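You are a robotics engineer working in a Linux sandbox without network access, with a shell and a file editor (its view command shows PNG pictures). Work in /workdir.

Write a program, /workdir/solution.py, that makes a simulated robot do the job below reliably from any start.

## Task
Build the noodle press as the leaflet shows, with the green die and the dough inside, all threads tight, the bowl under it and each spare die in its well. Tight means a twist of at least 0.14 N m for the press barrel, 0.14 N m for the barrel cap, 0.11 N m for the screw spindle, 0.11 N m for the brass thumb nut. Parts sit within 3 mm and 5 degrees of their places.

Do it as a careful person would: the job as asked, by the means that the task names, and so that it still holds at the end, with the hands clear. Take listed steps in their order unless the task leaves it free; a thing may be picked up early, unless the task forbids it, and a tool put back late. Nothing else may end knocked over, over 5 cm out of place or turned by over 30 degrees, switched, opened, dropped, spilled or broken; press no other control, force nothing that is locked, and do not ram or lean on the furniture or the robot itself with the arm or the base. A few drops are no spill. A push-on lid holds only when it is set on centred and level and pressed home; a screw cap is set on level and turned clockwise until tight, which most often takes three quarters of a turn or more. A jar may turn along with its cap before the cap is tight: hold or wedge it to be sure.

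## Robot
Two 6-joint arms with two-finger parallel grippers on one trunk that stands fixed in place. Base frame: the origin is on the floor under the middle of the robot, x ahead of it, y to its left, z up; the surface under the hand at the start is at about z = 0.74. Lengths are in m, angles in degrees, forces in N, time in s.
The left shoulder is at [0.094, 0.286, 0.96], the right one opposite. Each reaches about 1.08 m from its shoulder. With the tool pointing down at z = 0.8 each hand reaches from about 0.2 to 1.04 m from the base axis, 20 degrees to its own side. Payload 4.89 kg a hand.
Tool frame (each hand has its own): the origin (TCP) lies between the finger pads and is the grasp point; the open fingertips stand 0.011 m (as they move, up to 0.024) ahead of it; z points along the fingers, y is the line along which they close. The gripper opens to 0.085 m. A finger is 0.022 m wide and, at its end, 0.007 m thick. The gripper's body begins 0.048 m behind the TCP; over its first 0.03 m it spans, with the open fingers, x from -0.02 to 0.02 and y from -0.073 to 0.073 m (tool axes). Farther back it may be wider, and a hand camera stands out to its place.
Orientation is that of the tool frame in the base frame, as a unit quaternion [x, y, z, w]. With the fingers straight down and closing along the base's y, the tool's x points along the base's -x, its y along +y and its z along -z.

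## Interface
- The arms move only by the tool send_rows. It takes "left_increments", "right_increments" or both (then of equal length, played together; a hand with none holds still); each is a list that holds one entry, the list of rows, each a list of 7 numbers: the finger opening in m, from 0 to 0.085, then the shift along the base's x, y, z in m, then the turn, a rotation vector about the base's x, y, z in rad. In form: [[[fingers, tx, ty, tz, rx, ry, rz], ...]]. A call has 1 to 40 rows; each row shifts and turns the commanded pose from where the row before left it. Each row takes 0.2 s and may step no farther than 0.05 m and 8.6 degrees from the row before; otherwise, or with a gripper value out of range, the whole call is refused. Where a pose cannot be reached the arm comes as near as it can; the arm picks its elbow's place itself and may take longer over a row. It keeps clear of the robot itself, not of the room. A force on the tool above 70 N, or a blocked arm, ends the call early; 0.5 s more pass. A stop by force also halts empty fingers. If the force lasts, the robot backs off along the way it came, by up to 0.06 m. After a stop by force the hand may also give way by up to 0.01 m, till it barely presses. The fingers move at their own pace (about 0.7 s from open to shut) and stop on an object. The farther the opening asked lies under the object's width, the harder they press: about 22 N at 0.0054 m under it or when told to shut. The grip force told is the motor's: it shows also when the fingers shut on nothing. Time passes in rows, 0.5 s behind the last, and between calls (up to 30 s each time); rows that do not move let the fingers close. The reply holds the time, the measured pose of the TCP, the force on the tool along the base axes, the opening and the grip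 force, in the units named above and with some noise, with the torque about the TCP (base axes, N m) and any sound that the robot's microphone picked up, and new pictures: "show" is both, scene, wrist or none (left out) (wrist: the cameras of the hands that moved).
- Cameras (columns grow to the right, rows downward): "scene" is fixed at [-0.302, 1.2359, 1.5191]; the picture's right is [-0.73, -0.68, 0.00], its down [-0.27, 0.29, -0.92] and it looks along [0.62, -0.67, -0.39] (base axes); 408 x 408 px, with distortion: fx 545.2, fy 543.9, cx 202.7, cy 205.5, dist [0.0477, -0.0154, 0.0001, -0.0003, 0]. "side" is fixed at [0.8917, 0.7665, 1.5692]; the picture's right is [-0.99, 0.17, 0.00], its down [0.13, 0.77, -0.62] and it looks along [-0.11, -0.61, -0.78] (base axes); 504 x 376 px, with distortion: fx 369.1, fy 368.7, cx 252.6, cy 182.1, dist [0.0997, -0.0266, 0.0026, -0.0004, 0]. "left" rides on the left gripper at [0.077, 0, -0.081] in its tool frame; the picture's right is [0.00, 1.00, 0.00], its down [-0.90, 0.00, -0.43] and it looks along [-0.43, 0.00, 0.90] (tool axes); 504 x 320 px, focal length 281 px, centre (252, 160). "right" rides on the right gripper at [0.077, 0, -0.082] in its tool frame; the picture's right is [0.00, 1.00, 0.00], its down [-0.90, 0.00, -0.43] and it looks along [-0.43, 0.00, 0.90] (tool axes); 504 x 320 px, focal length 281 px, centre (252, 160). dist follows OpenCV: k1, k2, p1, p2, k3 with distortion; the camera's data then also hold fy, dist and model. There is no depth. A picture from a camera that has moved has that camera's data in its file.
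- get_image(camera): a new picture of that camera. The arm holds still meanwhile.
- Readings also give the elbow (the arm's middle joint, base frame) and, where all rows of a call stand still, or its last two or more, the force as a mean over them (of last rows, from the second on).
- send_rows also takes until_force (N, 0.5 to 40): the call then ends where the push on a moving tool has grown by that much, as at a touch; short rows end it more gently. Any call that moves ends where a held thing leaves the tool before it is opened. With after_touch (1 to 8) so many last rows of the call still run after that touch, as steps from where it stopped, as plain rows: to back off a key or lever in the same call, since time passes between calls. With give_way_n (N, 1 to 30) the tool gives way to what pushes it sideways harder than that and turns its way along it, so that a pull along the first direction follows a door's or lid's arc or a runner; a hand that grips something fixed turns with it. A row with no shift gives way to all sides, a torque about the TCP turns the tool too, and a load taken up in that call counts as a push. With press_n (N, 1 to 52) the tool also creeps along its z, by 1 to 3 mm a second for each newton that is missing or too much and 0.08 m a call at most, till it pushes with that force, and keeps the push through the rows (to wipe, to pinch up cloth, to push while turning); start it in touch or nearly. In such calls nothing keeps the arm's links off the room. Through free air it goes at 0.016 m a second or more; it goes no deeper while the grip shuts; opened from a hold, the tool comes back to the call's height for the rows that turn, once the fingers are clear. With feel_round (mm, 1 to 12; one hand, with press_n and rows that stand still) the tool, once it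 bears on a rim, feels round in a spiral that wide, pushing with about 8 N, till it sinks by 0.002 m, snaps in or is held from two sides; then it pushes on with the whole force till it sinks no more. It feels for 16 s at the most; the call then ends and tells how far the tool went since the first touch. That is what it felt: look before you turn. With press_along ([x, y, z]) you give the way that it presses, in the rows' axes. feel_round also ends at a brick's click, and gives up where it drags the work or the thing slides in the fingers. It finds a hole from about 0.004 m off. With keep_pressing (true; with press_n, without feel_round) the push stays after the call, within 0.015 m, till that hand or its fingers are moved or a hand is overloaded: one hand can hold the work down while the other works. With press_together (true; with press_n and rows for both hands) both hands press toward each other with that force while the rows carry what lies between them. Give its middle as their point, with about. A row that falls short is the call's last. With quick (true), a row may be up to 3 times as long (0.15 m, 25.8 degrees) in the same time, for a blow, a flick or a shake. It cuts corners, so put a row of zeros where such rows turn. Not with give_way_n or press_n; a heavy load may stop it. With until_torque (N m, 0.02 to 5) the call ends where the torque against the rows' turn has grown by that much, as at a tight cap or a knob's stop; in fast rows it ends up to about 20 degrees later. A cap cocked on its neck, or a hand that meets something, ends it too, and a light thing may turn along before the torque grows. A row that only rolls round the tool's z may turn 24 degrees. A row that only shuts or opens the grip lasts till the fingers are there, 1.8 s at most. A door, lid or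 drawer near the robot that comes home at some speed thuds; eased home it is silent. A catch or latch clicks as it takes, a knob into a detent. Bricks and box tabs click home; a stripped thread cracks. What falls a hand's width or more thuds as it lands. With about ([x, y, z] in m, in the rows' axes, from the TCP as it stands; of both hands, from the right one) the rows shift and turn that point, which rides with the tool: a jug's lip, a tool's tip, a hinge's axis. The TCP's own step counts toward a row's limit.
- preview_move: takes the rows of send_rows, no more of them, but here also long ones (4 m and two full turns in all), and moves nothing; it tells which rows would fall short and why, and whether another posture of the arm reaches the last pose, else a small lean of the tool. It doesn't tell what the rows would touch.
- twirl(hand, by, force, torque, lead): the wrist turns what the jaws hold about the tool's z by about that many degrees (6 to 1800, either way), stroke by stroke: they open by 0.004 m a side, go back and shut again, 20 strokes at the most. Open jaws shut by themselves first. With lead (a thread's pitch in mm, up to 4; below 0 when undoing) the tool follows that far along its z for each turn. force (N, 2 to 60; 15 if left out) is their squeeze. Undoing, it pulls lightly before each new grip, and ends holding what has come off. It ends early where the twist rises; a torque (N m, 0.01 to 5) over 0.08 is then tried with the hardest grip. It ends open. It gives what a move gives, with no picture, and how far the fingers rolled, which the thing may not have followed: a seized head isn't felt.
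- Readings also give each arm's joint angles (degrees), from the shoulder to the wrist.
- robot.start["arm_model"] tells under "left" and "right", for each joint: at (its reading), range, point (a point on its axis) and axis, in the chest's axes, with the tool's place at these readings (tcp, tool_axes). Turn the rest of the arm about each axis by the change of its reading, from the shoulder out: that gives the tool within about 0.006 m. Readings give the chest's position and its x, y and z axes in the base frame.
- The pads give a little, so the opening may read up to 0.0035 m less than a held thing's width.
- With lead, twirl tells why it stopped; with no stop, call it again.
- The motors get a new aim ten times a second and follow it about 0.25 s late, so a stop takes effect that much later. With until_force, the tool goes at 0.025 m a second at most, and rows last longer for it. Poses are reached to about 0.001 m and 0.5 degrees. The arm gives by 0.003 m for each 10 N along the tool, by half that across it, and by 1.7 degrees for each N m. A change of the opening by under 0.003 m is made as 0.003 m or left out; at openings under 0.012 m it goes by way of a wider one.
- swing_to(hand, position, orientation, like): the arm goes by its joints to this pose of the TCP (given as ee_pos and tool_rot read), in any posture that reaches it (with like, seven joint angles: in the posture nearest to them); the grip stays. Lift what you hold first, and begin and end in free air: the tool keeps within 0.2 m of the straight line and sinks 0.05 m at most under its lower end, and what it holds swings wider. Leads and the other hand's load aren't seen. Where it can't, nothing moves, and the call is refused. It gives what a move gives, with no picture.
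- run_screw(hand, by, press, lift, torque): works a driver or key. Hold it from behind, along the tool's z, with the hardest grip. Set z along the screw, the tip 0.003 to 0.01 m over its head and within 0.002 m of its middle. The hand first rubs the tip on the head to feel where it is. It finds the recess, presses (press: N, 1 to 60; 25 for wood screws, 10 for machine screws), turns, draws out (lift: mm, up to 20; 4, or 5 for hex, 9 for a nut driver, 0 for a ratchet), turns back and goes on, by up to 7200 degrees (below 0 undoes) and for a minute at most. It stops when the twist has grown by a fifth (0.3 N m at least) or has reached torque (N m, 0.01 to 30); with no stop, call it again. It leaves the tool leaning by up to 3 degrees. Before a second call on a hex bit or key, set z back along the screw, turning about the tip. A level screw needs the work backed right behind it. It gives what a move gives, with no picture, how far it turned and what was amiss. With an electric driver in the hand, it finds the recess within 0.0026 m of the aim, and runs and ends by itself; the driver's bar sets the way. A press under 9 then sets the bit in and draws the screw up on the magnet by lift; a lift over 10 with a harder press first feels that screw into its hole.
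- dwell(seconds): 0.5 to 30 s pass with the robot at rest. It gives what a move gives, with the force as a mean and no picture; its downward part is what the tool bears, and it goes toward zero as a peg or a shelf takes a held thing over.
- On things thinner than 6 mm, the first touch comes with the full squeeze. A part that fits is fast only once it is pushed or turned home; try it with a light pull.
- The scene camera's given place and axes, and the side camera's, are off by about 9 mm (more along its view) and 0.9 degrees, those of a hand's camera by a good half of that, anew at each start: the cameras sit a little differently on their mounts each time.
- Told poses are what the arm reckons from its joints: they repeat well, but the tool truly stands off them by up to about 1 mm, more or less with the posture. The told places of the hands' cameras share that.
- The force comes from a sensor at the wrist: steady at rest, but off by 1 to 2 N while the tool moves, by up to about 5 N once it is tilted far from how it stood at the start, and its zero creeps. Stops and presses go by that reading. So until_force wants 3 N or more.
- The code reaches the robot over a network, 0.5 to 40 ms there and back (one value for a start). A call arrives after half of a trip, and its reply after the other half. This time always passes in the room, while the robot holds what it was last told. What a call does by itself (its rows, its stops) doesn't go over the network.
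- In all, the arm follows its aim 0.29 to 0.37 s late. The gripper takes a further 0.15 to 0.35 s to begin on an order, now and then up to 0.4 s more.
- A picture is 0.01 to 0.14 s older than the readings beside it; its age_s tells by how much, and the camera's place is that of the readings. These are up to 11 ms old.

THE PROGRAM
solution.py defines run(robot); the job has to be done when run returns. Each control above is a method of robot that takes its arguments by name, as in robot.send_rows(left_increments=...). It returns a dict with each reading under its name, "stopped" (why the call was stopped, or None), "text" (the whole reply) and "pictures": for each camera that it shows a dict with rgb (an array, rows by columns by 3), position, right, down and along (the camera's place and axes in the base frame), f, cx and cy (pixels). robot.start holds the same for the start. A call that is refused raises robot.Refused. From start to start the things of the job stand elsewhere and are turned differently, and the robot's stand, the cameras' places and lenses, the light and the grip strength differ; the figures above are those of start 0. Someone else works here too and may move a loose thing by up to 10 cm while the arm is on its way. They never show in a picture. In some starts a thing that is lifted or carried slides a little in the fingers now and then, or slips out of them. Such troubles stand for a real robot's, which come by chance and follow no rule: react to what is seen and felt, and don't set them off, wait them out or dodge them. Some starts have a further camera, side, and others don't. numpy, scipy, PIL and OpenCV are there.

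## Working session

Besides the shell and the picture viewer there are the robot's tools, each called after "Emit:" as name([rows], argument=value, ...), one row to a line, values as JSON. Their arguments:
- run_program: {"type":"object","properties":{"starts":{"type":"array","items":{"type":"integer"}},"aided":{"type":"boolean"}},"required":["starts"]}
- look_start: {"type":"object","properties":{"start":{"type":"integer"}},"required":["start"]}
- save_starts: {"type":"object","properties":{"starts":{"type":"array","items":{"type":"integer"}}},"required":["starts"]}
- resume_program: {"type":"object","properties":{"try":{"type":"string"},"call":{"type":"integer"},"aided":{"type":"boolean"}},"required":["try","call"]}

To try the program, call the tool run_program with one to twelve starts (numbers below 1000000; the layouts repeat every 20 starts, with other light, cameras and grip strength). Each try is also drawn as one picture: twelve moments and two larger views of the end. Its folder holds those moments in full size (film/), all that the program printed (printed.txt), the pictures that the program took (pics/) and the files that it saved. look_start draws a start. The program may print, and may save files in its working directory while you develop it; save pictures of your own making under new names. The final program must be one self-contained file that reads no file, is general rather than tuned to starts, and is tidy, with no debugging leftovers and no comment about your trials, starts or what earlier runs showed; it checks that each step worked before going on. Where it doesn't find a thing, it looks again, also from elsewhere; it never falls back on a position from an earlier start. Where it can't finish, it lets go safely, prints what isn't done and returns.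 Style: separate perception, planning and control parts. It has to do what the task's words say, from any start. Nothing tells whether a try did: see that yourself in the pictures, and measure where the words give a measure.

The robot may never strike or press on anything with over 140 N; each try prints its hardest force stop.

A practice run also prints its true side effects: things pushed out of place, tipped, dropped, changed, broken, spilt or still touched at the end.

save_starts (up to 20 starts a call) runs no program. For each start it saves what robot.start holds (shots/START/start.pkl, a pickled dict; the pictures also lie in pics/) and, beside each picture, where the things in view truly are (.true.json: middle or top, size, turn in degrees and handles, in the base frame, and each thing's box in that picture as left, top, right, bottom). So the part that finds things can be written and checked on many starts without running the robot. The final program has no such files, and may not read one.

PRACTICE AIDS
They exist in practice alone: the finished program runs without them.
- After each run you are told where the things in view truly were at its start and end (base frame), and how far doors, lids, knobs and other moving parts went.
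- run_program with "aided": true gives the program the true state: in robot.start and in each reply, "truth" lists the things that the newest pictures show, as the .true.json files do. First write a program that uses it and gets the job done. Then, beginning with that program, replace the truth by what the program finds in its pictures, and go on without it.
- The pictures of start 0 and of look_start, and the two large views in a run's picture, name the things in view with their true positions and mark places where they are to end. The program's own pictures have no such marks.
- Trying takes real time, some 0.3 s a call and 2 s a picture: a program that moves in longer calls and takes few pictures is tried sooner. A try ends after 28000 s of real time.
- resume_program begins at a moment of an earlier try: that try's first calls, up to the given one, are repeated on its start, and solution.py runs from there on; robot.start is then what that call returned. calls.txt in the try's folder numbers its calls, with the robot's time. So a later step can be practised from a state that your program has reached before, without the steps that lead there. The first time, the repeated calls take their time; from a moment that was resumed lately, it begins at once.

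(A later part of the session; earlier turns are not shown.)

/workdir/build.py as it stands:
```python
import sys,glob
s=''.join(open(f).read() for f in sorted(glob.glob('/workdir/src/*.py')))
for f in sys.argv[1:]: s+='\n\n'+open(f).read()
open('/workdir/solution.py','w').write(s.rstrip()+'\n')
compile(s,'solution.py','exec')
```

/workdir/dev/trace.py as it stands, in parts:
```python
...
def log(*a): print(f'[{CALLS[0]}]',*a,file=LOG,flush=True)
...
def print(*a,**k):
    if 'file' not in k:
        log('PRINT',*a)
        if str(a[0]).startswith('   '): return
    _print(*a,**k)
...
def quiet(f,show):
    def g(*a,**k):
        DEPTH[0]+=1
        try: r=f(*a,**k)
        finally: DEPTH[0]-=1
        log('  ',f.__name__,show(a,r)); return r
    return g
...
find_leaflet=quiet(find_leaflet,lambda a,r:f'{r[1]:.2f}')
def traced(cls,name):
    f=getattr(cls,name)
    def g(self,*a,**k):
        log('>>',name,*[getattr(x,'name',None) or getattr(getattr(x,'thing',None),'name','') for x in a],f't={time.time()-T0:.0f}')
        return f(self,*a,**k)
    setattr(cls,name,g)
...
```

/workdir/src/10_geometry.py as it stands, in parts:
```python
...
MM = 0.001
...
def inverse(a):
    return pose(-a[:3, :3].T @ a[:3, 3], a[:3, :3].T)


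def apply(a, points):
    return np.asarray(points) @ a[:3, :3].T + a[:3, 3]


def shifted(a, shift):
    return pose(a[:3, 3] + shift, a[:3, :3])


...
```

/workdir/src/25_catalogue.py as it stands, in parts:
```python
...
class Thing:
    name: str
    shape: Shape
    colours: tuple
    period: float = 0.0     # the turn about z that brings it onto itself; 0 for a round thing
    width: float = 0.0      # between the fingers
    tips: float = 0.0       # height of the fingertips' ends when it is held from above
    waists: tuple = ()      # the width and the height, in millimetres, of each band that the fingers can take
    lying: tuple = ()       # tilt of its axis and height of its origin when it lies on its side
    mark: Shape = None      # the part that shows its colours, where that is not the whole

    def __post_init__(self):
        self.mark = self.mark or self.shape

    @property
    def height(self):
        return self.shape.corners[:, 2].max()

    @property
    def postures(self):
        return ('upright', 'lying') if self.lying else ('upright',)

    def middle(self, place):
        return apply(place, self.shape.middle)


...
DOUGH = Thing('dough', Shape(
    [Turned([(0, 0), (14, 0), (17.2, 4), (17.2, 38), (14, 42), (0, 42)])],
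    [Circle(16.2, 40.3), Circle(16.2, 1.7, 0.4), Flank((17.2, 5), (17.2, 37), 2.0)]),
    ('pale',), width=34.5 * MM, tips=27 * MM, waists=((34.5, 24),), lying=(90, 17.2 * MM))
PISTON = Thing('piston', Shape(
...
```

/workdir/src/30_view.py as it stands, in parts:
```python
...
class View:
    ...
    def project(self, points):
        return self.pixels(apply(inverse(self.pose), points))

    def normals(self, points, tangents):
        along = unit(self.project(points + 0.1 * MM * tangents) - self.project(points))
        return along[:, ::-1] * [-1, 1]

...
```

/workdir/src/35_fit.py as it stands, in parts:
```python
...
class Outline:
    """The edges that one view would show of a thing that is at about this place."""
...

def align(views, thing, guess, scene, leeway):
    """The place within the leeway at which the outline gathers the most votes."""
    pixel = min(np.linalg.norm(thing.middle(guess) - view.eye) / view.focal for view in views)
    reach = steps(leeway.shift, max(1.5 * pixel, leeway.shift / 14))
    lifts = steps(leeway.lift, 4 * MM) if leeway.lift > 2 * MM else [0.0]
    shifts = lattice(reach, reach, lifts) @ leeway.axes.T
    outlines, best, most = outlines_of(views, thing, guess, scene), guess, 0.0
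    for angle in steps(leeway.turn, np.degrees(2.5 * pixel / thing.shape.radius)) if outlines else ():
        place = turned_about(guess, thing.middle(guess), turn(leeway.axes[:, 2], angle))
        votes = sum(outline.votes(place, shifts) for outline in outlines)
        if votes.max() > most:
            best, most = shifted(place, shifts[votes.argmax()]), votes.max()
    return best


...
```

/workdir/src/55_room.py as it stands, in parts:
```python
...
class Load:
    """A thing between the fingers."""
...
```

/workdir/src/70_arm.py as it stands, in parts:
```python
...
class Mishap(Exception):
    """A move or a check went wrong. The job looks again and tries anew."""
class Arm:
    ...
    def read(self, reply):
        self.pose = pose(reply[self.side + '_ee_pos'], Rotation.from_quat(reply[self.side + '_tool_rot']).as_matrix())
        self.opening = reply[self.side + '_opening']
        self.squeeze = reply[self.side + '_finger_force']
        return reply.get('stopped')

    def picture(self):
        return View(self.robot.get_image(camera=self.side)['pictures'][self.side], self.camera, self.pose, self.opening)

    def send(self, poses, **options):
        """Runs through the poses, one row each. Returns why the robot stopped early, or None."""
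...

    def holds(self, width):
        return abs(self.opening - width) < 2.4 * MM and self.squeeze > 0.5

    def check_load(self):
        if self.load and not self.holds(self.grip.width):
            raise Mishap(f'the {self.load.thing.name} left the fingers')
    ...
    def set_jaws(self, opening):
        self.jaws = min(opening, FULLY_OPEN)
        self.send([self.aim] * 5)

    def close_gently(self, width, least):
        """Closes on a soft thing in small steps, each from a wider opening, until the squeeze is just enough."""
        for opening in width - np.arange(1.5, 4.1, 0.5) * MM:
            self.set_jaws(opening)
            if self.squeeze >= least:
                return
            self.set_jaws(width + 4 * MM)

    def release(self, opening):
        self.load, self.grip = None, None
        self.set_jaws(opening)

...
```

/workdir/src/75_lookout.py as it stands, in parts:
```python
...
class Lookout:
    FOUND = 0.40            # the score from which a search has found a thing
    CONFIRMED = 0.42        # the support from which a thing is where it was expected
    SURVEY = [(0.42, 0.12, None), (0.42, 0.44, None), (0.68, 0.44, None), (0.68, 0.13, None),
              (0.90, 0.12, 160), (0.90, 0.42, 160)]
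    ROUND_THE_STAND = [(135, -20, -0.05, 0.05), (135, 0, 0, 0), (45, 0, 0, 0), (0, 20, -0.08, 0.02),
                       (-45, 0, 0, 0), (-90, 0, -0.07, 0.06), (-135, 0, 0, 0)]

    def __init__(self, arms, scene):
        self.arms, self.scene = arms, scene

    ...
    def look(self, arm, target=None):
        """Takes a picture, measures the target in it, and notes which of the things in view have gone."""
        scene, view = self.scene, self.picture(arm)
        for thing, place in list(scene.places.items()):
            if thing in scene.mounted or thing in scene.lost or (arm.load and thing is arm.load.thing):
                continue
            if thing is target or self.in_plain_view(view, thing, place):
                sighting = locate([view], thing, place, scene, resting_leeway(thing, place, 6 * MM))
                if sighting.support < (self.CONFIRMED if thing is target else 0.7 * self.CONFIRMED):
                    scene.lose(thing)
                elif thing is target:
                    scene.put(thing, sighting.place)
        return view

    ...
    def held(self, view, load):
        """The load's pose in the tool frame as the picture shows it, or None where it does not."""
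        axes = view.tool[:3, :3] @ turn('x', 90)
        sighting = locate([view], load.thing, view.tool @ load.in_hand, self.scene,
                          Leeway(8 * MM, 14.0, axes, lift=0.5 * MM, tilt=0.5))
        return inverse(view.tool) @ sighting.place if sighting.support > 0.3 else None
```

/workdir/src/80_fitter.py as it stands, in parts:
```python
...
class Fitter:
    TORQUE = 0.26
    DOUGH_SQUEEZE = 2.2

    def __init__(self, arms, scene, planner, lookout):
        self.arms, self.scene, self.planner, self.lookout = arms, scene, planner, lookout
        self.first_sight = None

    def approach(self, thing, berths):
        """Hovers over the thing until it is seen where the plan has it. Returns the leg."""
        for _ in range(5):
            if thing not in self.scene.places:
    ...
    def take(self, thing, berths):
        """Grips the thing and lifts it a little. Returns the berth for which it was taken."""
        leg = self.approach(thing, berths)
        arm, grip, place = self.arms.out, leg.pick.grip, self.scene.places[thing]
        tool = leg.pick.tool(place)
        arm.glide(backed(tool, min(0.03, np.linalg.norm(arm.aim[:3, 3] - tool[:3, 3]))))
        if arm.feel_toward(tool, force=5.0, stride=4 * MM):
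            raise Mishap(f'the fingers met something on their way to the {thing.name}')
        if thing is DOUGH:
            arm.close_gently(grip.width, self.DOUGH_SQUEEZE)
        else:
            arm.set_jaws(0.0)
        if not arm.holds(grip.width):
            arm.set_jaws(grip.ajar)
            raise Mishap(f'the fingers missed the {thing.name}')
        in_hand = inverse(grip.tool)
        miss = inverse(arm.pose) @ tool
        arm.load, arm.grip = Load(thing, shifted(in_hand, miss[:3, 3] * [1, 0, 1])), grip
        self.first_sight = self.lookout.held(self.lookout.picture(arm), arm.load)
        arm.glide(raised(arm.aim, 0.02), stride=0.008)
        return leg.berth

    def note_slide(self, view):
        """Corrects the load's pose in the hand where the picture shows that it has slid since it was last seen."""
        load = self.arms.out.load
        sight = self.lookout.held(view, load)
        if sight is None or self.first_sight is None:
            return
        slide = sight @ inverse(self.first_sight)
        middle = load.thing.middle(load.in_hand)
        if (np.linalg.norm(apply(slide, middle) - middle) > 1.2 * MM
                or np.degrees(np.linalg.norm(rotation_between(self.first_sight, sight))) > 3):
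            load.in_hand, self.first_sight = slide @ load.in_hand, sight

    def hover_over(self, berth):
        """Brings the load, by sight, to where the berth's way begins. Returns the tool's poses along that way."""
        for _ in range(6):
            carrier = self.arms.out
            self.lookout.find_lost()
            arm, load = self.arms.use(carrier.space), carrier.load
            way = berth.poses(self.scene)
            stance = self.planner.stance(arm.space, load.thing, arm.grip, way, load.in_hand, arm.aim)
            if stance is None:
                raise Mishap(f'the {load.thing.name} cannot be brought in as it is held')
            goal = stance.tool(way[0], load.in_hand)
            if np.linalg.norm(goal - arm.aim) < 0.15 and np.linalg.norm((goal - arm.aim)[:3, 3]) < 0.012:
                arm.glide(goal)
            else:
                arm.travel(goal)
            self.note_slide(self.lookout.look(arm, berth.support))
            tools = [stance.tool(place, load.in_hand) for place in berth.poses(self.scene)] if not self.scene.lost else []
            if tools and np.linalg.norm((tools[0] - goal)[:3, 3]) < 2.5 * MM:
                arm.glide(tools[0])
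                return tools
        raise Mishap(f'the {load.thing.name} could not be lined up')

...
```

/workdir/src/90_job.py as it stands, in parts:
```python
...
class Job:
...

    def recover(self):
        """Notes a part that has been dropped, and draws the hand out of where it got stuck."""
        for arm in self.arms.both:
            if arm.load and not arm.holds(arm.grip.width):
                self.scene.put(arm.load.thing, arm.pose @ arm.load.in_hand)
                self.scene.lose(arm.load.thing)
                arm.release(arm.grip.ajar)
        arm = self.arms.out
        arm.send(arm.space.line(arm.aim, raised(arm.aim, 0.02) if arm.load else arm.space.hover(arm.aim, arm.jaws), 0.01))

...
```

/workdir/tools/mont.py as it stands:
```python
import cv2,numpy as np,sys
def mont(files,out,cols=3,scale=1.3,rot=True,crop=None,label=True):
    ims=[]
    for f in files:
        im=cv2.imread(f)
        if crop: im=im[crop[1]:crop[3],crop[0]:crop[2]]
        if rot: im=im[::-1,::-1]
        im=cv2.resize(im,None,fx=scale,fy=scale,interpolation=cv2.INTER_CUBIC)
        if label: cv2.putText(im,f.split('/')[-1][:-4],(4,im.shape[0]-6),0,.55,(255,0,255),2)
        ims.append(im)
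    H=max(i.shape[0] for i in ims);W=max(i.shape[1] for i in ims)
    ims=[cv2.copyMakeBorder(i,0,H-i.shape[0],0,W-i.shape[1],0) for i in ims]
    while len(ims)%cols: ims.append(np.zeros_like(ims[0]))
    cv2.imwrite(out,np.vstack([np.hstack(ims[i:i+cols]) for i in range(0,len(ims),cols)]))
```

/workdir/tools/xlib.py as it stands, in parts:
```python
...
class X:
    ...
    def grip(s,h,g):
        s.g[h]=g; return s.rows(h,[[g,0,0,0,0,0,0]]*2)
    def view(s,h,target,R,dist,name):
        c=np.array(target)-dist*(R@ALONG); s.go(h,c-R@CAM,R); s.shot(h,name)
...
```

```bash
cd /workdir && grep -v "^\[[0-9]*\] pic" runs/017_start110/log.txt | cut -c1-170 | sed -n '151,290p' | grep -v "send_rows [a-z]* {} [0-9]* .*open \(53\|55\|4[0-9]\)\.[0-9] 0"
```

```text
[122]    locate stand sup 0.76 seen 0.22 moved [-0.   0.4  0. ] 0.3° err[-0.2 -0.1  0.1] tilt 0/0
[122]    locate piston sup 0.79 seen 1.00 moved [-0.1  0.2 -0. ] 0.0° err[-0.5  0.1  0.5] tilt 0/0
[122]    locate bowl sup 0.71 seen 0.66 moved [ 0.7  0.5 -3. ] 0.6° err[ 1.6 -1.3 -2. ] tilt 1/1
[123] send_rows left {} 2 [566.5 103.5 114. ] F [-0.5  0.  -0.8] open 4.4 22.4 
[124] send_rows left {'until_force': 4.0} 10 [566.7 103.3  84.8] F [-0.6 -0.2 -0.7] open 4.4 22.3 
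[125] send_rows left {'until_force': 4.0} 21 [640.7  91.9  83.9] F [-1.2  0.2 -0.9] open 4.4 22.1 
[126] send_rows left {'until_force': 3.0} 9 [640.9  91.8  75.2] F [-0.8  0.   0.7] open 4.4 21.8 
[126] >> let_go  t=214
[127] send_rows left {} 5 [640.9  91.8  75.2] F [-0.4 -0.5  0.8] open 20.0 0.0 
[128] send_rows left {} 8 [634.7 100.2 133.8] F [-0.5  0.2 -0.5] open 20.0 0.0 
[129] send_rows left {} 17 [609.7  55.8  99.6] F [-0.3 -0.3  0.2] open 60.1 0.0 
[130] send_rows left {'until_force': 5.0} 10 [609.5  55.8  69.8] F [-0.3  0.2  0.4] open 60.1 0.2 
[131] send_rows left {'until_force': 3.0} 27 [643.1  51.5  69.3] F [-1.4  0.4 -0.4] open 60.1 0.5 stopped in row 26 (left hand): the force on the tool changed by as much 
[132] send_rows left {} 7 [634.6  52.4  67.5] F [-0.7 -0.1  0.1] open 60.1 0.1 
[133] send_rows left {} 7 [630.9  52.9 127.4] F [-0.2 -0.2 -0.5] open 60.1 0.0 
[133] >> confirm bowl t=226
[134]    locate stand sup 0.80 seen 0.58 moved [-0.1 -0.   0. ] 0.2° err[-0.3 -0.1  0.1] tilt 0/0
[134]    locate cap sup 0.83 seen 1.00 moved [-0.2 -0.1 -0. ] 0.0° err[-0.2 -0.6  0.1] tilt 0/0
[134]    locate bowl sup 0.76 seen 0.43 moved [ 0.6 -0.1  0. ] 0.0° err[ 0.3 -0.6  0.1] tilt 0/0
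[134] PRINT    confirm bowl [ 0.6 -0.1  0. ] 0.76 0.43
[134] >> insist green die t=227
[134] >> take green die  t=227
[135] send_rows left {} 20 [350.  549.4 300.8] F [-0.3 -0.5  0. ] open 60.1 0.0 
[137]    locate green die sup 0.72 seen 1.00 moved [ 0.2  0.2 -0. ] 0.0° err[ 0.4  0.5 -0. ] tilt 0/0
[139] send_rows right {'until_force': 5.0} 10 [ 336.8 -277.    28.6] F [-0.2 -0.3  0.7] open 53.3 0.2 
[140] send_rows right {} 5 [ 336.8 -277.1   28.7] F [-0.4 -0.4  0.6] open 42.1 24.8 
[141]    locate green die sup 0.74 seen 0.65 moved [-0.6 -0.   0.7] 3.0° err[-0.3 -0.   0.6] tilt 3/0
[142] send_rows right {} 6 [ 336.7 -277.    48.5] F [ 0.2 -0.2 -0.5] open 42.1 25.3 
[142] >> hover_over  t=239
[143] send_rows right {} 29 [700.5  43.5 143.2] F [-0.6 -0.7 -0.6] open 42.1 25.0 
[144]    locate stand sup 0.73 seen 0.57 moved [ 0.3 -0.7 -0. ] 0.0° err[ 0.  -0.8  0.1] tilt 0/0
[144]    locate cap sup 0.79 seen 1.00 moved [ 0.1 -0.2 -0. ] 0.0° err[ 0.1 -0.8  0.1] tilt 0/0
[144]    locate green die sup 0.72 seen 0.66 moved [-1.1 -0.3  0.6] 3.2° err[ 0.1 -0.8  1.1] tilt 3/0
[145] send_rows right {} 2 [701.1  42.6 143.3] F [-0.2 -0.6 -0.5] open 42.1 24.5 
[146] send_rows right {'until_force': 3.0} 16 [700.3  42.5 127.2] F [-0.2  0.3 -0.8] open 42.1 24.5 stopped in row 15 (right hand): the force on the tool changed by as mu
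[146] >> let_go  t=249
[148] >> confirm green die t=251
[149]    locate stand sup 0.75 seen 0.65 moved [ 0.1  0.1 -0. ] 0.0° err[ 0.1 -0.7  0.1] tilt 0/0
[149]    locate cap sup 0.83 seen 1.00 moved [ 0.2 -0.1 -0. ] 0.0° err[ 0.2 -0.7  0.1] tilt 0/0
[149]    locate green die sup 0.68 seen 0.97 moved [ 0.2 -0.3  0. ] 0.0° err[ 0.3 -0.4  0.1] tilt 0/0
[149]    locate green die sup 0.68 seen 0.97 moved [ 0.2 -0.4  0. ] 0.0° err[ 0.3 -0.4  0.1] tilt 0/0
[149] PRINT    confirm green die [ 0.2 -0.4  0. ] 0.68 0.97
[149] >> insist barrel t=252
[149] >> take barrel  t=252
[152]    locate barrel sup 0.67 seen 1.00 moved [-0.4  0.5  0. ] 0.0° err[-0.4  0.4  0.1] tilt 97/97
[154] send_rows left {'until_force': 5.0} 10 [625.6 253.9  34.7] F [ 2.   0.9 -1.3] open 55.9 0.2 
[155] send_rows left {} 5 [625.7 254.1  34.8] F [ 1.9  0.6 -1.4] open 44.5 24.9 
[156]    locate barrel sup 0.71 seen 0.63 moved [-0.3  0.5 -0.2] 1.0° err[-0.5 -0.4 -0.2] tilt 97/97
[157] send_rows left {} 6 [625.2 253.9  54.2] F [ 1.3  0.4 -6. ] open 44.5 24.9 
[157] >> put_down  t=269
[157] >> hover_over  t=269
[158] send_rows left {} 31 [550.5 239.5  85. ] F [-3.3 -0.8 -2.8] open 44.5 24.7 
[159]    locate barrel sup 0.79 seen 0.64 moved [0.1 0.3 0.1] 0.9° err[ 0.9 -0.3 -0.5] tilt 1/0
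[160] send_rows left {} 2 [550.5 239.6  85.1] F [-3.4 -0.8 -2.5] open 44.5 24.9 
[161] send_rows left {'until_force': 3.0} 21 [550.3 239.4  58.1] F [-3.3 -0.8 -2. ] open 44.5 24.4 stopped in row 21 (left hand): the force on the tool changed by as much
[161] >> let_go  t=281
[163] >> take barrel  t=284
[165]    locate barrel sup 0.65 seen 1.00 moved [-0.9  0.3 -0. ] 0.0° err[-0.3 -0.3 -0. ] tilt 0/0
[165]    locate cap sup 0.82 seen 1.00 moved [-0.4  0.5 -0. ] 0.0° err[-0.4 -0.1  0.1] tilt 0/0
[165]    locate dough sup 0.80 seen 1.00 moved [-0.7  0.3  0. ] 0.0° err[-0.4 -0.1 -0.3] tilt 0/0
[165]    locate piston sup 0.74 seen 1.00 moved [-0.3  0.7 -0. ] 0.0° err[-0.7  0.6  0.5] tilt 0/0
[167] send_rows left {'until_force': 5.0} 10 [559.4 239.7  84.3] F [-0.5 -0.1  0.6] open 55.9 0.0 
[168] send_rows left {} 5 [559.3 239.4  84.3] F [0.  0.6 0.7] open 44.5 24.8 
[169]    locate barrel sup 0.67 seen 0.77 moved [-0.3  0.3  0.3] 1.2° err[-0.5  0.9  0.3] tilt 1/0
[170] send_rows left {} 6 [558.7 239.5 103.7] F [-0.3  0.  -4. ] open 44.5 25.1 
[170] >> hover_over  t=295
[171] send_rows left {} 21 [700.2  42.2 208.3] F [-0.6  0.4 -2.9] open 44.5 24.9 
[172]    locate stand sup 0.72 seen 0.49 moved [-0.6  0.5 -0. ] 0.0° err[-0.5 -0.2  0.1] tilt 0/0
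[172]    locate cap sup 0.78 seen 1.00 moved [-0.  -0.2 -0. ] 0.0° err[-0.  -0.8  0.1] tilt 0/0
[172]    locate barrel sup 0.69 seen 0.80 moved [ 0.5  0.4 -1.6] 2.4° err[ 0.2  0.5 -1.6] tilt 2/0
[173] send_rows left {} 4 [695.9  42.4 210. ] F [-0.2 -0.4 -3.4] open 44.5 24.3 
[174]    locate stand sup 0.73 seen 0.47 moved [ 0.2  0.4 -0. ] 0.1° err[-0.3  0.2  0.1] tilt 0/0
[174]    locate cap sup 0.77 seen 1.00 moved [-0.1  0.  -0. ] 0.0° err[-0.1 -0.5  0.1] tilt 0/0
[174]    locate barrel sup 0.71 seen 0.79 moved [-0.1  0.5  0.3] 1.5° err[ 0.8  0.5 -1.8] tilt 2/4
[175] send_rows left {} 2 [695.9  42.4 210. ] F [-0.2 -0.4 -3.2] open 44.5 24.9 
[175] PRINT barrel: the barrel sits askew in the fingers
[175] >> recover t=304
[176] send_rows left {} 5 [695.9  42.8 230.7] F [-1.1 -0.1 -3.4] open 44.5 24.0 
[176] >> put_down  t=306
[176] >> hover_over  t=306
[177] send_rows left {} 18 [556.7 240.2 111. ] F [-1.  -0.2 -2.9] open 44.5 25.3 
[178]    locate piston sup 0.75 seen 1.00 moved [-0.1  0.6 -0. ] 0.0° err[-0.5  0.5  0.5] tilt 0/0
[178]    locate barrel sup 0.65 seen 0.79 moved [0.3 0.4 0.1] 1.4° err[ 0.8 -0.1 -2.1] tilt 2/3
[179] send_rows left {} 2 [556.7 240.2 111. ] F [-0.4  0.1 -2.7] open 44.5 25.0 
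[180] send_rows left {'until_force': 3.0} 21 [557.6 240.4  85.7] F [-0.2  0.1 -2.4] open 44.5 25.1 stopped in row 21 (left hand): the force on the tool changed by as much
[180] >> let_go  t=317
[182] >> take barrel  t=319
[184]    locate barrel sup 0.66 seen 1.00 moved [ 1.1  0.6 -0. ] 0.0° err[ 0.5  0.  -0. ] tilt 0/0
[184]    locate cap sup 0.82 seen 1.00 moved [ 0.   0.5 -0. ] 0.0° err[ 0.  -0.1  0.1] tilt 0/0
[184]    locate dough sup 0.81 seen 1.00 moved [-0.4  0.4  0. ] 0.0° err[-0.  -0.  -0.3] tilt 0/0
[184]    locate piston sup 0.76 seen 1.00 moved [-0.1  0.6 -0. ] 0.0° err[-0.5  0.5  0.5] tilt 0/0
[186] send_rows left {'until_force': 5.0} 10 [561.5 240.9  84.3] F [-0.4  0.   0.2] open 55.1 0.0 
[187] send_rows left {} 5 [561.5 240.9  84.3] F [0.1 0.5 0.2] open 44.5 25.1 
[188]    locate barrel sup 0.68 seen 0.76 moved [-0.8  0.2  0.2] 1.3° err[-0.2 -0.1  0.2] tilt 1/0
[189] send_rows left {} 6 [561.  240.8 104.6] F [-0.2  0.  -3.8] open 44.5 24.5 
[189] >> hover_over  t=328
[190] send_rows left {} 21 [698.   43.3 208.7] F [-0.2  0.  -3.1] open 44.5 24.3 
[191]    locate stand sup 0.72 seen 0.48 moved [-0.2 -0.3 -0. ] 0.1° err[-0.5 -0.2  0.1] tilt 0/0
[191]    locate cap sup 0.79 seen 1.00 moved [-0.2 -0.2 -0. ] 0.0° err[-0.3 -0.8  0.1] tilt 0/0
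[191]    locate barrel sup 0.72 seen 0.77 moved [ 0.1  0.5 -1. ] 0.7° err[ 0.2 -0.3 -0.6] tilt 1/0
[192] send_rows left {} 2 [695.9  42.6 210.3] F [-0.4 -0.1 -3.7] open 44.5 24.5 
[193]    locate stand sup 0.74 seen 0.48 moved [ 0.1  0.  -0. ] 0.0° err[-0.4 -0.1  0.1] tilt 0/0
[193]    locate cap sup 0.77 seen 1.00 moved [-0.1 -0.1 -0. ] 0.0° err[-0.1 -0.6  0.1] tilt 0/0
[193]    locate barrel sup 0.70 seen 0.79 moved [-0.7  0.1 -0.3] 0.1° err[ 0.4  0.1 -1.4] tilt 0/2
[194] send_rows left {} 2 [695.8  42.5 210. ] F [-0.2 -0.4 -3.6] open 44.5 24.7 
[195] send_rows left {'until_force': 3.0} 23 [695.9  42.1 183.7] F [-0.2 -0.2 -2.3] open 44.5 24.7 stopped in row 22 (left hand): the force on the tool changed by as much
[196] twirl left {'hand': 'left', 'by': 1415, 'force': 20, 'lead': 3.0, 'torque': 0.26} 0 [699.1  43.7 176.6] F [-0.7 -0.3  0.5] open 67.1 0.1  fingers rolled: 1080.0 str
[197] twirl left {'hand': 'left', 'by': 360, 'force': 20, 'lead': 3.0, 'torque': 0.26} 0 [698.9  43.4 176.5] F [-0.5 -0.1  0.3] open 66.3 0.0 the twist at the wrist rose 
[198] send_rows left {} 8 [697.6  45.  236.6] F [-0.4 -0.5 -0.2] open 66.3 0.0 
[198] >> confirm barrel t=430
[199]    locate stand sup 0.73 seen 0.51 moved [-0.   0.5  0. ] 0.0° err[-0.4  0.4  0.1] tilt 0/0
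[199]    locate barrel sup 0.74 seen 0.98 moved [-0.2  0.7 -0. ] 0.0° err[-0.5  0.2  0. ] tilt 0/0
[199]    locate spindle sup 0.39 seen 1.00 moved [ 3.2  7.5 -0. ] 0.9° err[11.8  0.4 -1.1] tilt 82/82
[199]    locate barrel sup 0.74 seen 0.98 moved [-0.1 -0.  -0.5] 0.0° err[-0.4 -0.  -0.4] tilt 0/0
[199] PRINT    confirm barrel [-0.1 -0.  -0.5] 0.74 0.98
[199] >> insist dough t=431
[199] >> take dough  t=431
[201]    locate saucer sup 0.86 seen 1.00 moved [ 0.8 -0.3 -0. ] 0.0° err[ 0.8 -0.3  0.2] tilt 0/0
[201]    locate dough sup 0.66 seen 1.00 moved [-0.4  0.9  0. ] 0.0° err[-0.1  0.5 -0.3] tilt 0/0
[203] send_rows left {'until_force': 5.0} 10 [640.1 426.   51.1] F [ 0.1 -0.5  0.8] open 45.2 0.0 
[204] send_rows left {} 5 [640.2 425.8  50.6] F [-0.2 -0.2  0.5] open 32.8 0.1 stopped in row 5 (left hand): the held thing left the tool; the commanded pose is now the m
[205] send_rows left {} 5 [640.2 425.8  50.6] F [-0.3 -0.4  0.6] open 38.7 0.1 
[206] send_rows left {} 5 [640.2 425.8  50.1] F [-0.7  0.1  0.4] open 32.5 0.2 stopped in row 5 (left hand): the held thing left the tool; the commanded pose is now the m
```

```bash
cd /workdir && grep -v "^\[[0-9]*\] pic" runs/017_start110/log.txt | cut -c1-200 | sed -n '291,335p'; grep -n "twirl" runs/017_start110/log.txt | cut -c100-400; grep -n -i "dough" -B1 -A6 runs/010_start10/calls.txt | head -20; sed -n '138,150p' runs/010_start10/calls.txt | cut -c1-200
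```

```text
[207] send_rows left {} 5 [640.2 425.8  50.2] F [0.  0.  0.4] open 38.5 0.1 
[208] send_rows left {} 5 [640.1 425.8  50.2] F [-0.4  0.1  0.8] open 32.0 0.8 
[209] send_rows left {} 5 [640.2 425.8  50.3] F [-0.2  0.   0.4] open 38.7 0.1 
[210] send_rows left {} 5 [640.1 425.8  50.5] F [-0.4  0.   0.8] open 31.2 1.4 
[211] send_rows left {} 5 [640.1 425.8  50.5] F [-0.3  0.1  0.4] open 38.7 0.0 
[212] send_rows left {} 5 [640.1 425.7  50.6] F [-0.4  0.   0.8] open 31.7 0.6 
[213] send_rows left {} 5 [640.1 425.7  50.6] F [-0.1  0.   0.1] open 38.5 0.0 
[214] send_rows left {} 5 [640.2 425.8  50.1] F [-0.3 -0.1  0.4] open 31.2 1.5 
[215] send_rows left {} 5 [640.2 425.8  50.2] F [-0.1  0.   0.6] open 39.3 0.1 
[216] send_rows left {} 5 [640.2 425.8  50.1] F [-0.1  0.   0.4] open 46.0 0.0 
[216] PRINT dough: the fingers missed the dough
[216] >> recover t=459
[217] send_rows left {} 9 [640.2 426.  110. ] F [-0.2 -0.1 -0.3] open 46.0 0.1 
[217] >> take dough  t=460
[218] send_rows left {} 2 [639.8 427.2 110. ] F [ 0.  -0.5 -0.2] open 46.0 0.0 
[219]    locate saucer sup 0.87 seen 1.00 moved [ 1.1 -0.3 -0. ] 0.0° err[ 1.1 -0.4  0.2] tilt 0/0
[219]    locate dough sup 0.68 seen 1.00 moved [ 0.  -0.2 -0. ] 0.0° err[-0.1  0.3 -0.3] tilt 0/0
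[220] send_rows left {} 6 [639.5 426.4  80. ] F [-0.3 -0.3  0.5] open 46.0 0.0 
[221] send_rows left {'until_force': 5.0} 10 [639.7 426.4  50. ] F [-0.2 -0.2  0.5] open 46.0 0.1 
[222] send_rows left {} 5 [639.7 426.4  49.9] F [ 0.1 -0.4  0.2] open 33.5 1.1 
[223] send_rows left {} 5 [639.7 426.4  50. ] F [-0.4 -0.1  0.5] open 38.5 0.0 
[224] send_rows left {} 5 [639.7 426.4  50. ] F [-0.2 -0.4  0.6] open 32.8 1.2 
[225] send_rows left {} 5 [639.7 426.4  50. ] F [-0.2 -0.2  0.4] open 38.7 0.1 
[226] send_rows left {} 5 [639.7 426.4  50.1] F [-0.4 -0.1  0.5] open 32.0 0.8 
[227] send_rows left {} 5 [639.7 426.4  50.1] F [-0.4 -0.2  0.6] open 39.3 0.0 
[228] send_rows left {} 5 [639.7 426.4  50.3] F [-0.3 -0.3  0.9] open 30.7 1.0 
[229] send_rows left {} 5 [639.7 426.3  50.3] F [-0.1 -0.3  0.6] open 38.7 0.0 
[230] send_rows left {} 5 [639.7 426.3  50.4] F [-0.4 -0.2  0.7] open 31.7 1.4 
[231] send_rows left {} 5 [639.7 426.3  50.1] F [ 0.  -0.3  0.1] open 38.5 0.1 
[232] send_rows left {} 5 [639.7 426.3  50.3] F [-0.3 -0.2  1.3] open 31.2 1.2 
[233] send_rows left {} 5 [639.7 426.3  50.3] F [-0.5 -0.2  0.6] open 38.7 0.1 
[234] send_rows left {} 5 [639.7 426.3  50.3] F [-0.5 -0.5  0.3] open 46.0 0.1 
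[234] PRINT dough: the fingers missed the dough
[234] >> recover t=483
[235] send_rows left {} 9 [639.5 426.1 109.8] F [-0.4  0.1 -0.2] open 46.0 0.0 
[235] >> take dough  t=484
[236] send_rows left {} 2 [639.5 426.1 109.8] F [-0.6  0.1 -0.3] open 46.0 0.1 
[237]    locate saucer sup 0.86 seen 1.00 moved [ 1.  -0.4 -0. ] 0.0° err[ 1.1 -0.5  0.2] tilt 0/0
[237]    locate dough sup 0.73 seen 1.00 moved [-0.2  0.4  0. ] 0.0° err[-0.3  0.8 -0.3] tilt 0/0
[238] send_rows left {} 6 [639.2 426.5  80.4] F [-0.3 -0.1  0.5] open 46.0 0.1 
[239] send_rows left {'until_force': 5.0} 10 [639.6 426.5  50.2] F [-0.3 -0.4  0.5] open 46.0 0.1 
[240] send_rows left {} 5 [639.6 426.5  50.1] F [-0.4 -0.4  0.4] open 33.3 0.8 
[241] send_rows left {} 5 [639.6 426.5  50.1] F [-0.1 -0.4  0.4] open 38.5 0.1 
[242] send_rows left {} 5 [639.6 426.5  50.2] F [-0.2 -0.1  0.6] open 32.8 1.3 
[243] send_rows left {} 5 [639.6 426.5  50.2] F [-0.1 -0.3  0.6] open 38.7 0.1 
1  43.7 176.6] F [-0.7 -0.3  0.5] open 67.1 0.1  fingers rolled: 1080.0 strokes: 7
  43.4 176.5] F [-0.5 -0.1  0.3] open 66.3 0.0 the twist at the wrist rose to the torque asked for fingers rolled: 126.0 strokes: 3
138 321.0 s send_rows
139 321.0 s get_image
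140 324.2 s send_rows
141 326.0 s send_rows
142 327.2 s send_rows
143 327.2 s get_image
144 327.3 s get_image
145 328.9 s send_rows
146 330.7 s send_rows
147 332.5 s send_rows
148 333.7 s send_rows
149 335.6 s send_rows
150 337.6 s send_rows
```

```bash
cd /workdir && ls runs/017_start110/pics | tail -30 | tr '\n' ' '; python3 -c "
import sys; sys.path.insert(0,'tools')
from mont import mont
import glob
f=sorted(glob.glob('runs/017_start110/pics/*.png'))
mont([x for x in f if x.split('/')[-1][:3] in ('169','172','201','219','237','199')],'view/a.png',3,1.3)"
```

```text
208_left.json 208_left.png 210_left.json 210_left.png 214_left.json 214_left.png 221_left.json 221_left.png 225_left.json 225_left.png 228_left.json 228_left.png 230_left.json 230_left.png 238_left.json 238_left.png 240_left.json 240_left.png 259_left.json 259_left.png 278_left.json 278_left.png 297_left.json 297_left.png 316_left.json 316_left.png 335_left.json 335_left.png 354_left.json 354_left.png Traceback (most recent call last):
  File "<string>", line 6, in <module>
    mont([x for x in f if x.split('/')[-1][:3] in ('169','172','201','219','237','199')],'view/a.png',3,1.3)
    ~~~~^^^^^^^^^^^^^^^^^^^^^^^^^^^^^^^^^^^^^^^^^^^^^^^^^^^^^^^^^^^^^^^^^^^^^^^^^^^^^^^^^^^^^^^^^^^^^^^^^^^^
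  File "/workdir/tools/mont.py", line 11, in mont
    H=max(i.shape[0] for i in ims);W=max(i.shape[1] for i in ims)
ValueError: max() iterable argument is empty
```

View /workdir/view/a.png

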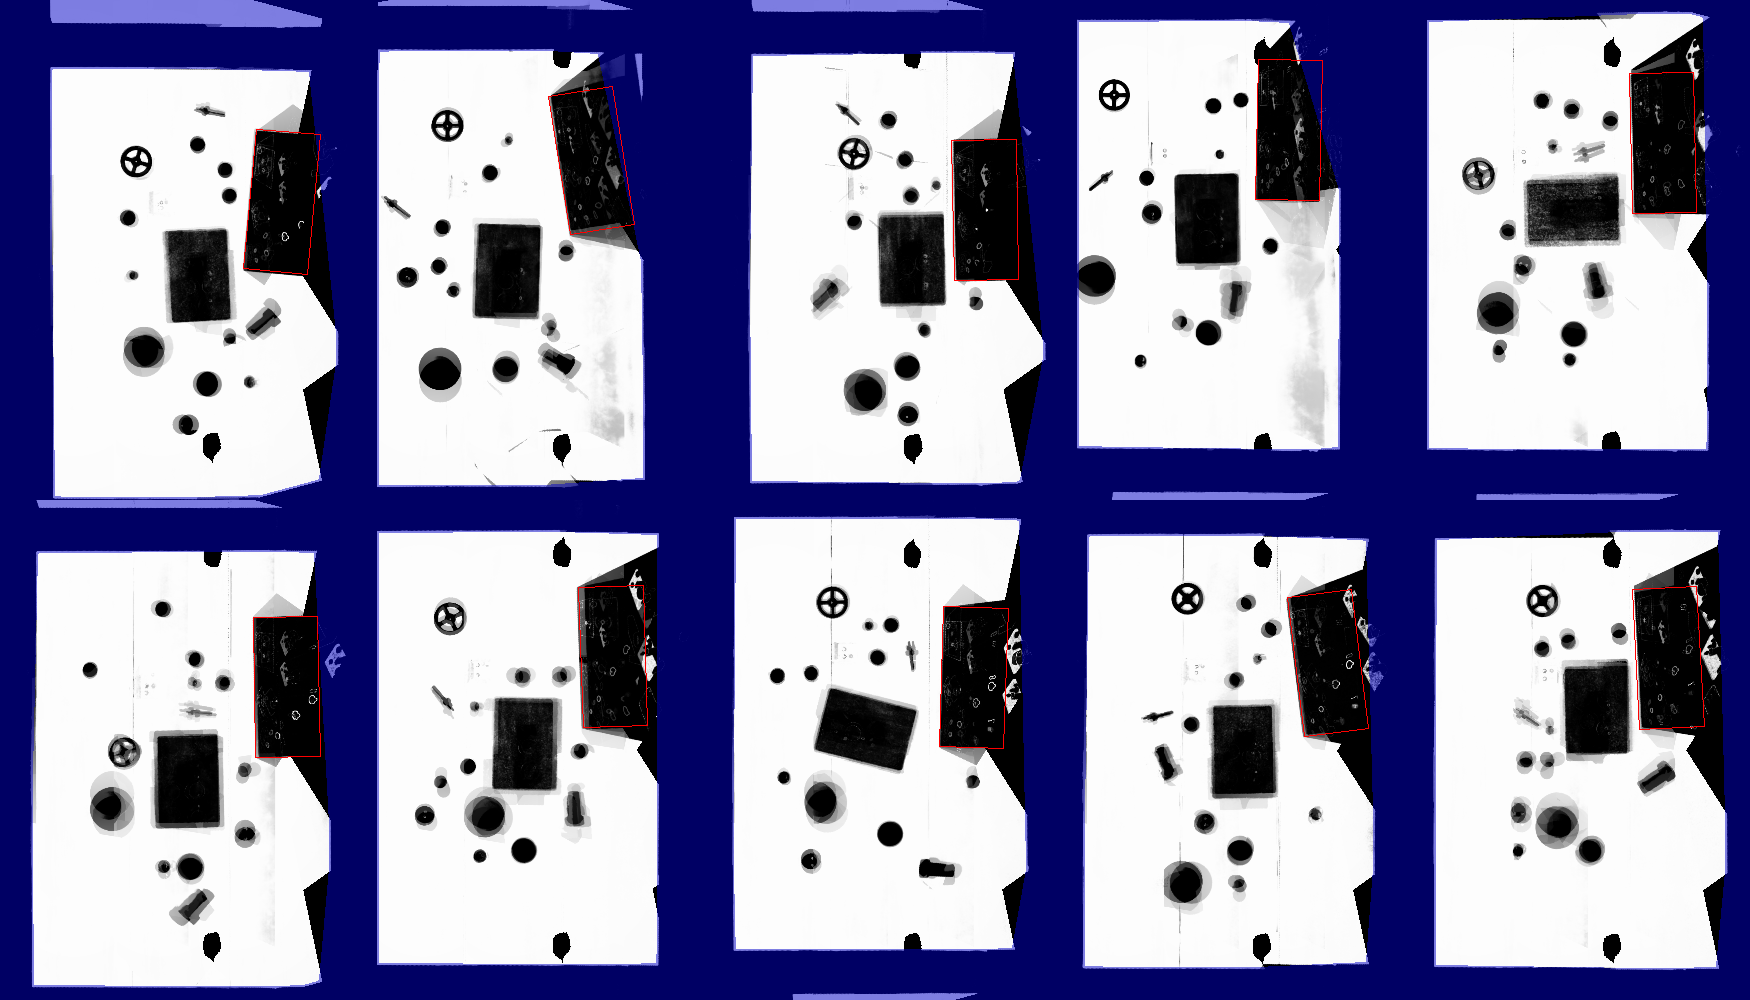

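```bash
cd /workdir && sed -n '200,208p' runs/017_start110/calls.txt; cat > dev/e9.py <<'EOF'
def run(robot):
    def row(w,n=5,dz=0):
        r=robot.send_rows(left_increments=[[[w*1e-3,0,0,dz,0,0,0]]*n]); return f"{w}:{r['left_opening']*1e3:.1f}/{r['left_finger_force']}"+('!' if r['stopped'] else '')
    print(robot.start['left_ee_pos'],robot.start['left_opening'])
    for w in (33,30,27,24,21):
        print(row(w),row(w,3),row(w,3),row(w,10))
        r=robot.get_image(camera='left')
        if r['left_finger_force']>4.5: break
    print(row(w,10,.005)); robot.get_image(camera='left'); print(row(w,10,-.005)); print(row(46)); print(row(46,5,.01)); robot.get_image(camera='left')
EOF
python3 build.py dev/e9.py
```

```text
200 549.2 s send_rows
201 549.2 s get_image
202 551.2 s send_rows
203 553.9 s send_rows
204 555.9 s send_rows
205 557.8 s send_rows
206 559.5 s send_rows
207 562.0 s send_rows
208 563.8 s send_rows
```

Emit:
resume_program(try="017_start110", call=203, aided=true)

```text
start 110: the program crashed; ended at 561 s after 5 calls; force stops 0; side effects: np dough is still touched; picture: runs/018_start110/film.png
truly, at the start (base frame, m): noodle press stand middle [0.694, 0.009, 0.79], turned -98.0 degrees; enamel bowl middle [0.448, 0.287, 0.762], turned 17.0 degrees; green noodle die middle [0.336, -0.277, 0.746], turned -178.0 degrees; white noodle die middle [0.538, -0.059, 0.746], turned -110.0 degrees; orange noodle die middle [0.678, -0.322, 0.746], turned 68.0 degrees; blue noodle die middle [0.405, -0.068, 0.746], turned 162.0 degrees; rice dough middle [0.64, 0.426, 0.761], turned -7.0 degrees; brass piston middle [0.508, 0.132, 0.754], turned 145.0 degrees; red hand wheel middle [0.531, -0.412, 0.746], turned 104.0 degrees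; press barrel middle [0.613, 0.25, 0.767], turned 17.0 degrees; barrel cap middle [0.728, 0.215, 0.754], turned -61.0 degrees; screw spindle middle [0.532, 0.004, 0.752], turned 157.0 degrees; brass thumb nut middle [0.409, 0.071, 0.749], turned -80.0 degrees; spindle holder middle [0.535, -0.19, 0.755], turned -90.0 degrees; green saucer middle [0.67, 0.35, 0.743], turned -90.0 degrees; leaflet middle [0.944, -0.24, 0.873], turned -87.0 degrees
truly, at the end (base frame, m): noodle press stand middle [0.694, 0.009, 0.79], turned -98.0 degrees; enamel bowl middle [0.699, 0.044, 0.782], turned 36.0 degrees; green noodle die middle [0.699, 0.043, 0.843], turned -172.0 degrees; white noodle die middle [0.62, -0.08, 0.762], turned -103.0 degrees; orange noodle die middle [0.679, -0.087, 0.762], turned 120.0 degrees; blue noodle die middle [0.74, -0.096, 0.762], turned 109.0 degrees; rice dough middle [0.64, 0.426, 0.761], turned -8.0 degrees; brass piston middle [0.508, 0.132, 0.754], turned 145.0 degrees; red hand wheel middle [0.531, -0.412, 0.746], turned 104.0 degrees; press barrel middle [0.699, 0.044, 0.875], turned 56.0 degrees; barrel cap middle [0.728, 0.215, 0.754], turned -61.0 degrees; screw spindle middle [0.524, 0.01, 0.753], turned 171.0 degrees; brass thumb nut middle [0.409, 0.071, 0.749], turned -80.0 degrees; green saucer middle [0.67, 0.35, 0.743], turned -90.0 degrees
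[0.6402, 0.4259, 0.7912] 0.0452
33:32.8/0.0! 33:33.3/1.0 33:33.3/0.6 33:33.3/0.9
Traceback (most recent call last):
  File "solution.py", line 1950, in run
    if r['left_finger_force']>4.5: break
       ~^^^^^^^^^^^^^^^^^^^^^
KeyError: 'left_finger_force'
```

```bash
cd /workdir && wc -l src/*.py solution.py && cat > dev/e9.py <<'EOF'
def run(robot):
    F=[0]
    def row(w,n=5,dz=0):
        r=robot.send_rows(left_increments=[[[w*1e-3,0,0,dz,0,0,0]]*n]); F[0]=r['left_finger_force']; return f"{w}:{r['left_opening']*1e3:.1f}/{r['left_finger_force']}"+('!' if r['stopped'] else '')
    for w in (33,30,27,24,21):
        print(row(w),row(w,3),row(w,3),row(w,10))
        robot.get_image(camera='left')
        if F[0]>4.5: break
    print(row(w,10,.005)); robot.get_image(camera='left'); print(row(w,10,-.005)); print(row(46)); print(row(46,5,.01)); robot.get_image(camera='left')
EOF
python3 build.py dev/e9.py
```

```text
    13 src/00_header.py
    93 src/10_geometry.py
   163 src/20_shapes.py
   135 src/25_catalogue.py
   133 src/30_view.py
   216 src/35_fit.py
   148 src/40_search.py
    58 src/50_kinematics.py
   151 src/55_room.py
   200 src/60_plan.py
    37 src/65_leaflet.py
   136 src/70_arm.py
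   154 src/75_lookout.py
   222 src/80_fitter.py
    81 src/90_job.py
  1951 solution.py
  3891 total
```

Emit:
resume_program(try="017_start110", call=203, aided=true)

```text
start 110: the program ran to its end; ended at 601 s after 31 calls; force stops 0; side effects: np dough broken; picture: runs/019_start110/film.png
truly, at the start (base frame, m): noodle press stand middle [0.694, 0.009, 0.79], turned -98.0 degrees; enamel bowl middle [0.448, 0.287, 0.762], turned 17.0 degrees; green noodle die middle [0.336, -0.277, 0.746], turned -178.0 degrees; white noodle die middle [0.538, -0.059, 0.746], turned -110.0 degrees; orange noodle die middle [0.678, -0.322, 0.746], turned 68.0 degrees; blue noodle die middle [0.405, -0.068, 0.746], turned 162.0 degrees; rice dough middle [0.64, 0.426, 0.761], turned -7.0 degrees; brass piston middle [0.508, 0.132, 0.754], turned 145.0 degrees; red hand wheel middle [0.531, -0.412, 0.746], turned 104.0 degrees; press barrel middle [0.613, 0.25, 0.767], turned 17.0 degrees; barrel cap middle [0.728, 0.215, 0.754], turned -61.0 degrees; screw spindle middle [0.532, 0.004, 0.752], turned 157.0 degrees; brass thumb nut middle [0.409, 0.071, 0.749], turned -80.0 degrees; spindle holder middle [0.535, -0.19, 0.755], turned -90.0 degrees; green saucer middle [0.67, 0.35, 0.743], turned -90.0 degrees; leaflet middle [0.944, -0.24, 0.873], turned -87.0 degrees
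truly, at the end (base frame, m): noodle press stand middle [0.694, 0.009, 0.79], turned -98.0 degrees; enamel bowl middle [0.699, 0.044, 0.782], turned 36.0 degrees; white noodle die middle [0.62, -0.08, 0.762], turned -103.0 degrees; orange noodle die middle [0.679, -0.087, 0.762], turned 120.0 degrees; blue noodle die middle [0.74, -0.096, 0.762], turned 109.0 degrees; rice dough middle [0.64, 0.425, 0.761], turned -9.0 degrees; brass piston middle [0.508, 0.132, 0.754], turned 145.0 degrees; red hand wheel middle [0.531, -0.412, 0.746], turned 104.0 degrees; press barrel middle [0.699, 0.044, 0.875], turned 56.0 degrees; barrel cap middle [0.728, 0.215, 0.754], turned -61.0 degrees; screw spindle middle [0.524, 0.01, 0.753], turned 171.0 degrees; brass thumb nut middle [0.409, 0.071, 0.749], turned -80.0 degrees; green saucer middle [0.67, 0.35, 0.743], turned -90.0 degrees
33:32.8/0.0! 33:33.3/1.0 33:33.3/0.6 33:33.3/0.9
30:30.4/0.3! 30:30.7/0.8 30:30.7/1.3 30:30.7/0.4
27:28.3/0.4! 27:28.1/0.6 27:28.1/0.9 27:28.1/0.5
24:33.3/0.1! 24:24.7/2.3 24:24.7/2.5 24:24.7/2.2
21:22.4/6.3 21:22.4/6.7 21:22.4/6.9 21:22.4/5.4
21:22.4/5.9
21:22.4/6.2
46:46.0/0.0
46:46.0/0.1
```

```bash
cd /workdir
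python3 - <<'EOF'
import re
def sub(f,a,b,n=1):
    s=open(f).read(); assert a in s,(f,a); open(f,'w').write(s.replace(a,b,n))
sub('src/25_catalogue.py',"    mark: Shape = None ","    squash: float = 0.0     # how far the fingers may press into a soft thing\n    mark: Shape = None ")
sub('src/25_catalogue.py',"lying=(90, 17.2 * MM))","lying=(90, 17.2 * MM), squash=4 * MM)")
s=open('src/70_arm.py').read()
a=s.index("    def close_gently"); b=s.index("    def release")
s=s[:a]+s[b:]
s=s.replace("""        self.send([self.aim] * 5)
""","""        if self.send([self.aim] * 5):
            self.send([self.aim] * 5)
""")
s=s.replace("""    def holds(self, width):
        return abs(self.opening - width) < 2.4 * MM and self.squeeze > 0.5

    def check_load(self):
        if self.load and not self.holds(self.grip.width):""","""    def holds(self, thing, grip):
        \"\"\"Whether the fingers stand as they should on this thing. Only a picture tells that of a soft one.\"\"\"
        return bool(thing.squash) or (abs(self.opening - grip.width) < 2.4 * MM and self.squeeze > 3)

    def check_load(self):
        if self.load and not self.holds(self.load.thing, self.grip):""")
open('src/70_arm.py','w').write(s)
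sub('src/80_fitter.py',"""        if thing is DOUGH:
            arm.close_gently(grip.width, self.DOUGH_SQUEEZE)
        else:
            arm.set_jaws(0.0)
        if not arm.holds(grip.width):
            arm.set_jaws(grip.ajar)
            raise Mishap(f'the fingers missed the {thing.name}')
        in_hand = inverse(grip.tool)
        miss = inverse(arm.pose) @ tool
        arm.load, arm.grip = Load(thing, shifted(in_hand, miss[:3, 3] * [1, 0, 1])), grip
        self.first_sight = self.lookout.held(self.lookout.picture(arm), arm.load)
""","""        arm.set_jaws(grip.width - thing.squash if thing.squash else 0.0)
        load = Load(thing, shifted(inverse(grip.tool), (inverse(arm.pose) @ tool)[:3, 3] * [1, 0, 1]))
        self.first_sight = self.lookout.held(self.lookout.picture(arm), load)
        if not arm.holds(thing, grip) or self.first_sight is None:
            arm.set_jaws(grip.ajar)
            raise Mishap(f'the fingers missed the {thing.name}')
        arm.load, arm.grip = load, grip
""")
sub('src/80_fitter.py',"    DOUGH_SQUEEZE = 2.2\n","")
s=open('src/80_fitter.py').read()
a=s.index("        if sight is None or self.first_sight is None"); b=s.index("    def hover_over")
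s=s[:a]+'''        if sight is None:
            raise Mishap(f'the {load.thing.name} is not where it was in the fingers')
        if outline_gap(view, load.thing, view.tool @ self.first_sight, view.tool @ sight, self.scene) > 1.6:
            load.in_hand, self.first_sight = sight @ inverse(self.first_sight) @ load.in_hand, sight

'''+s[b:]
open('src/80_fitter.py','w').write(s)
sub('src/35_fit.py',"def align(",'''def outline_gap(view, thing, first, second, scene):
    """How many pixels apart the thing's outlines lie for two places, as a root mean square."""
    outline = Outline(view, thing, first, scene)
    points = apply(first, outline.points)
    moves = view.project(apply(second, outline.points)) - view.project(points)
    across = np.sum(moves * view.normals(points, outline.tangents @ first[:3, :3].T), axis=1)
    return float(np.sqrt(np.average(across ** 2, weights=outline.weights)))


def align(''')
sub('src/75_lookout.py',"CONFIRMED = 0.42","CONFIRMED = 0.50")
sub('src/75_lookout.py',"0.7 * self.CONFIRMED","0.8 * self.CONFIRMED")
sub('src/75_lookout.py',"if sighting.support > 0.3 else None","if sighting.support > 0.4 else None")
sub('src/90_job.py',"if arm.load and not arm.holds(arm.grip.width):","if arm.load and not self.still_holds(arm):")
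sub('src/90_job.py',"    def recover(self):",'''    def still_holds(self, arm):
        return arm.holds(arm.load.thing, arm.grip) and not (
            arm.load.thing.squash and self.lookout.held(self.lookout.picture(arm), arm.load) is None)

    def recover(self):''')
sub('dev/trace.py',"def traced(","outline_gap=quiet(outline_gap,lambda a,r:f'{r:.2f}')\ndef traced(")
EOF
python3 build.py dev/trace.py
```

```text
(no output)
```

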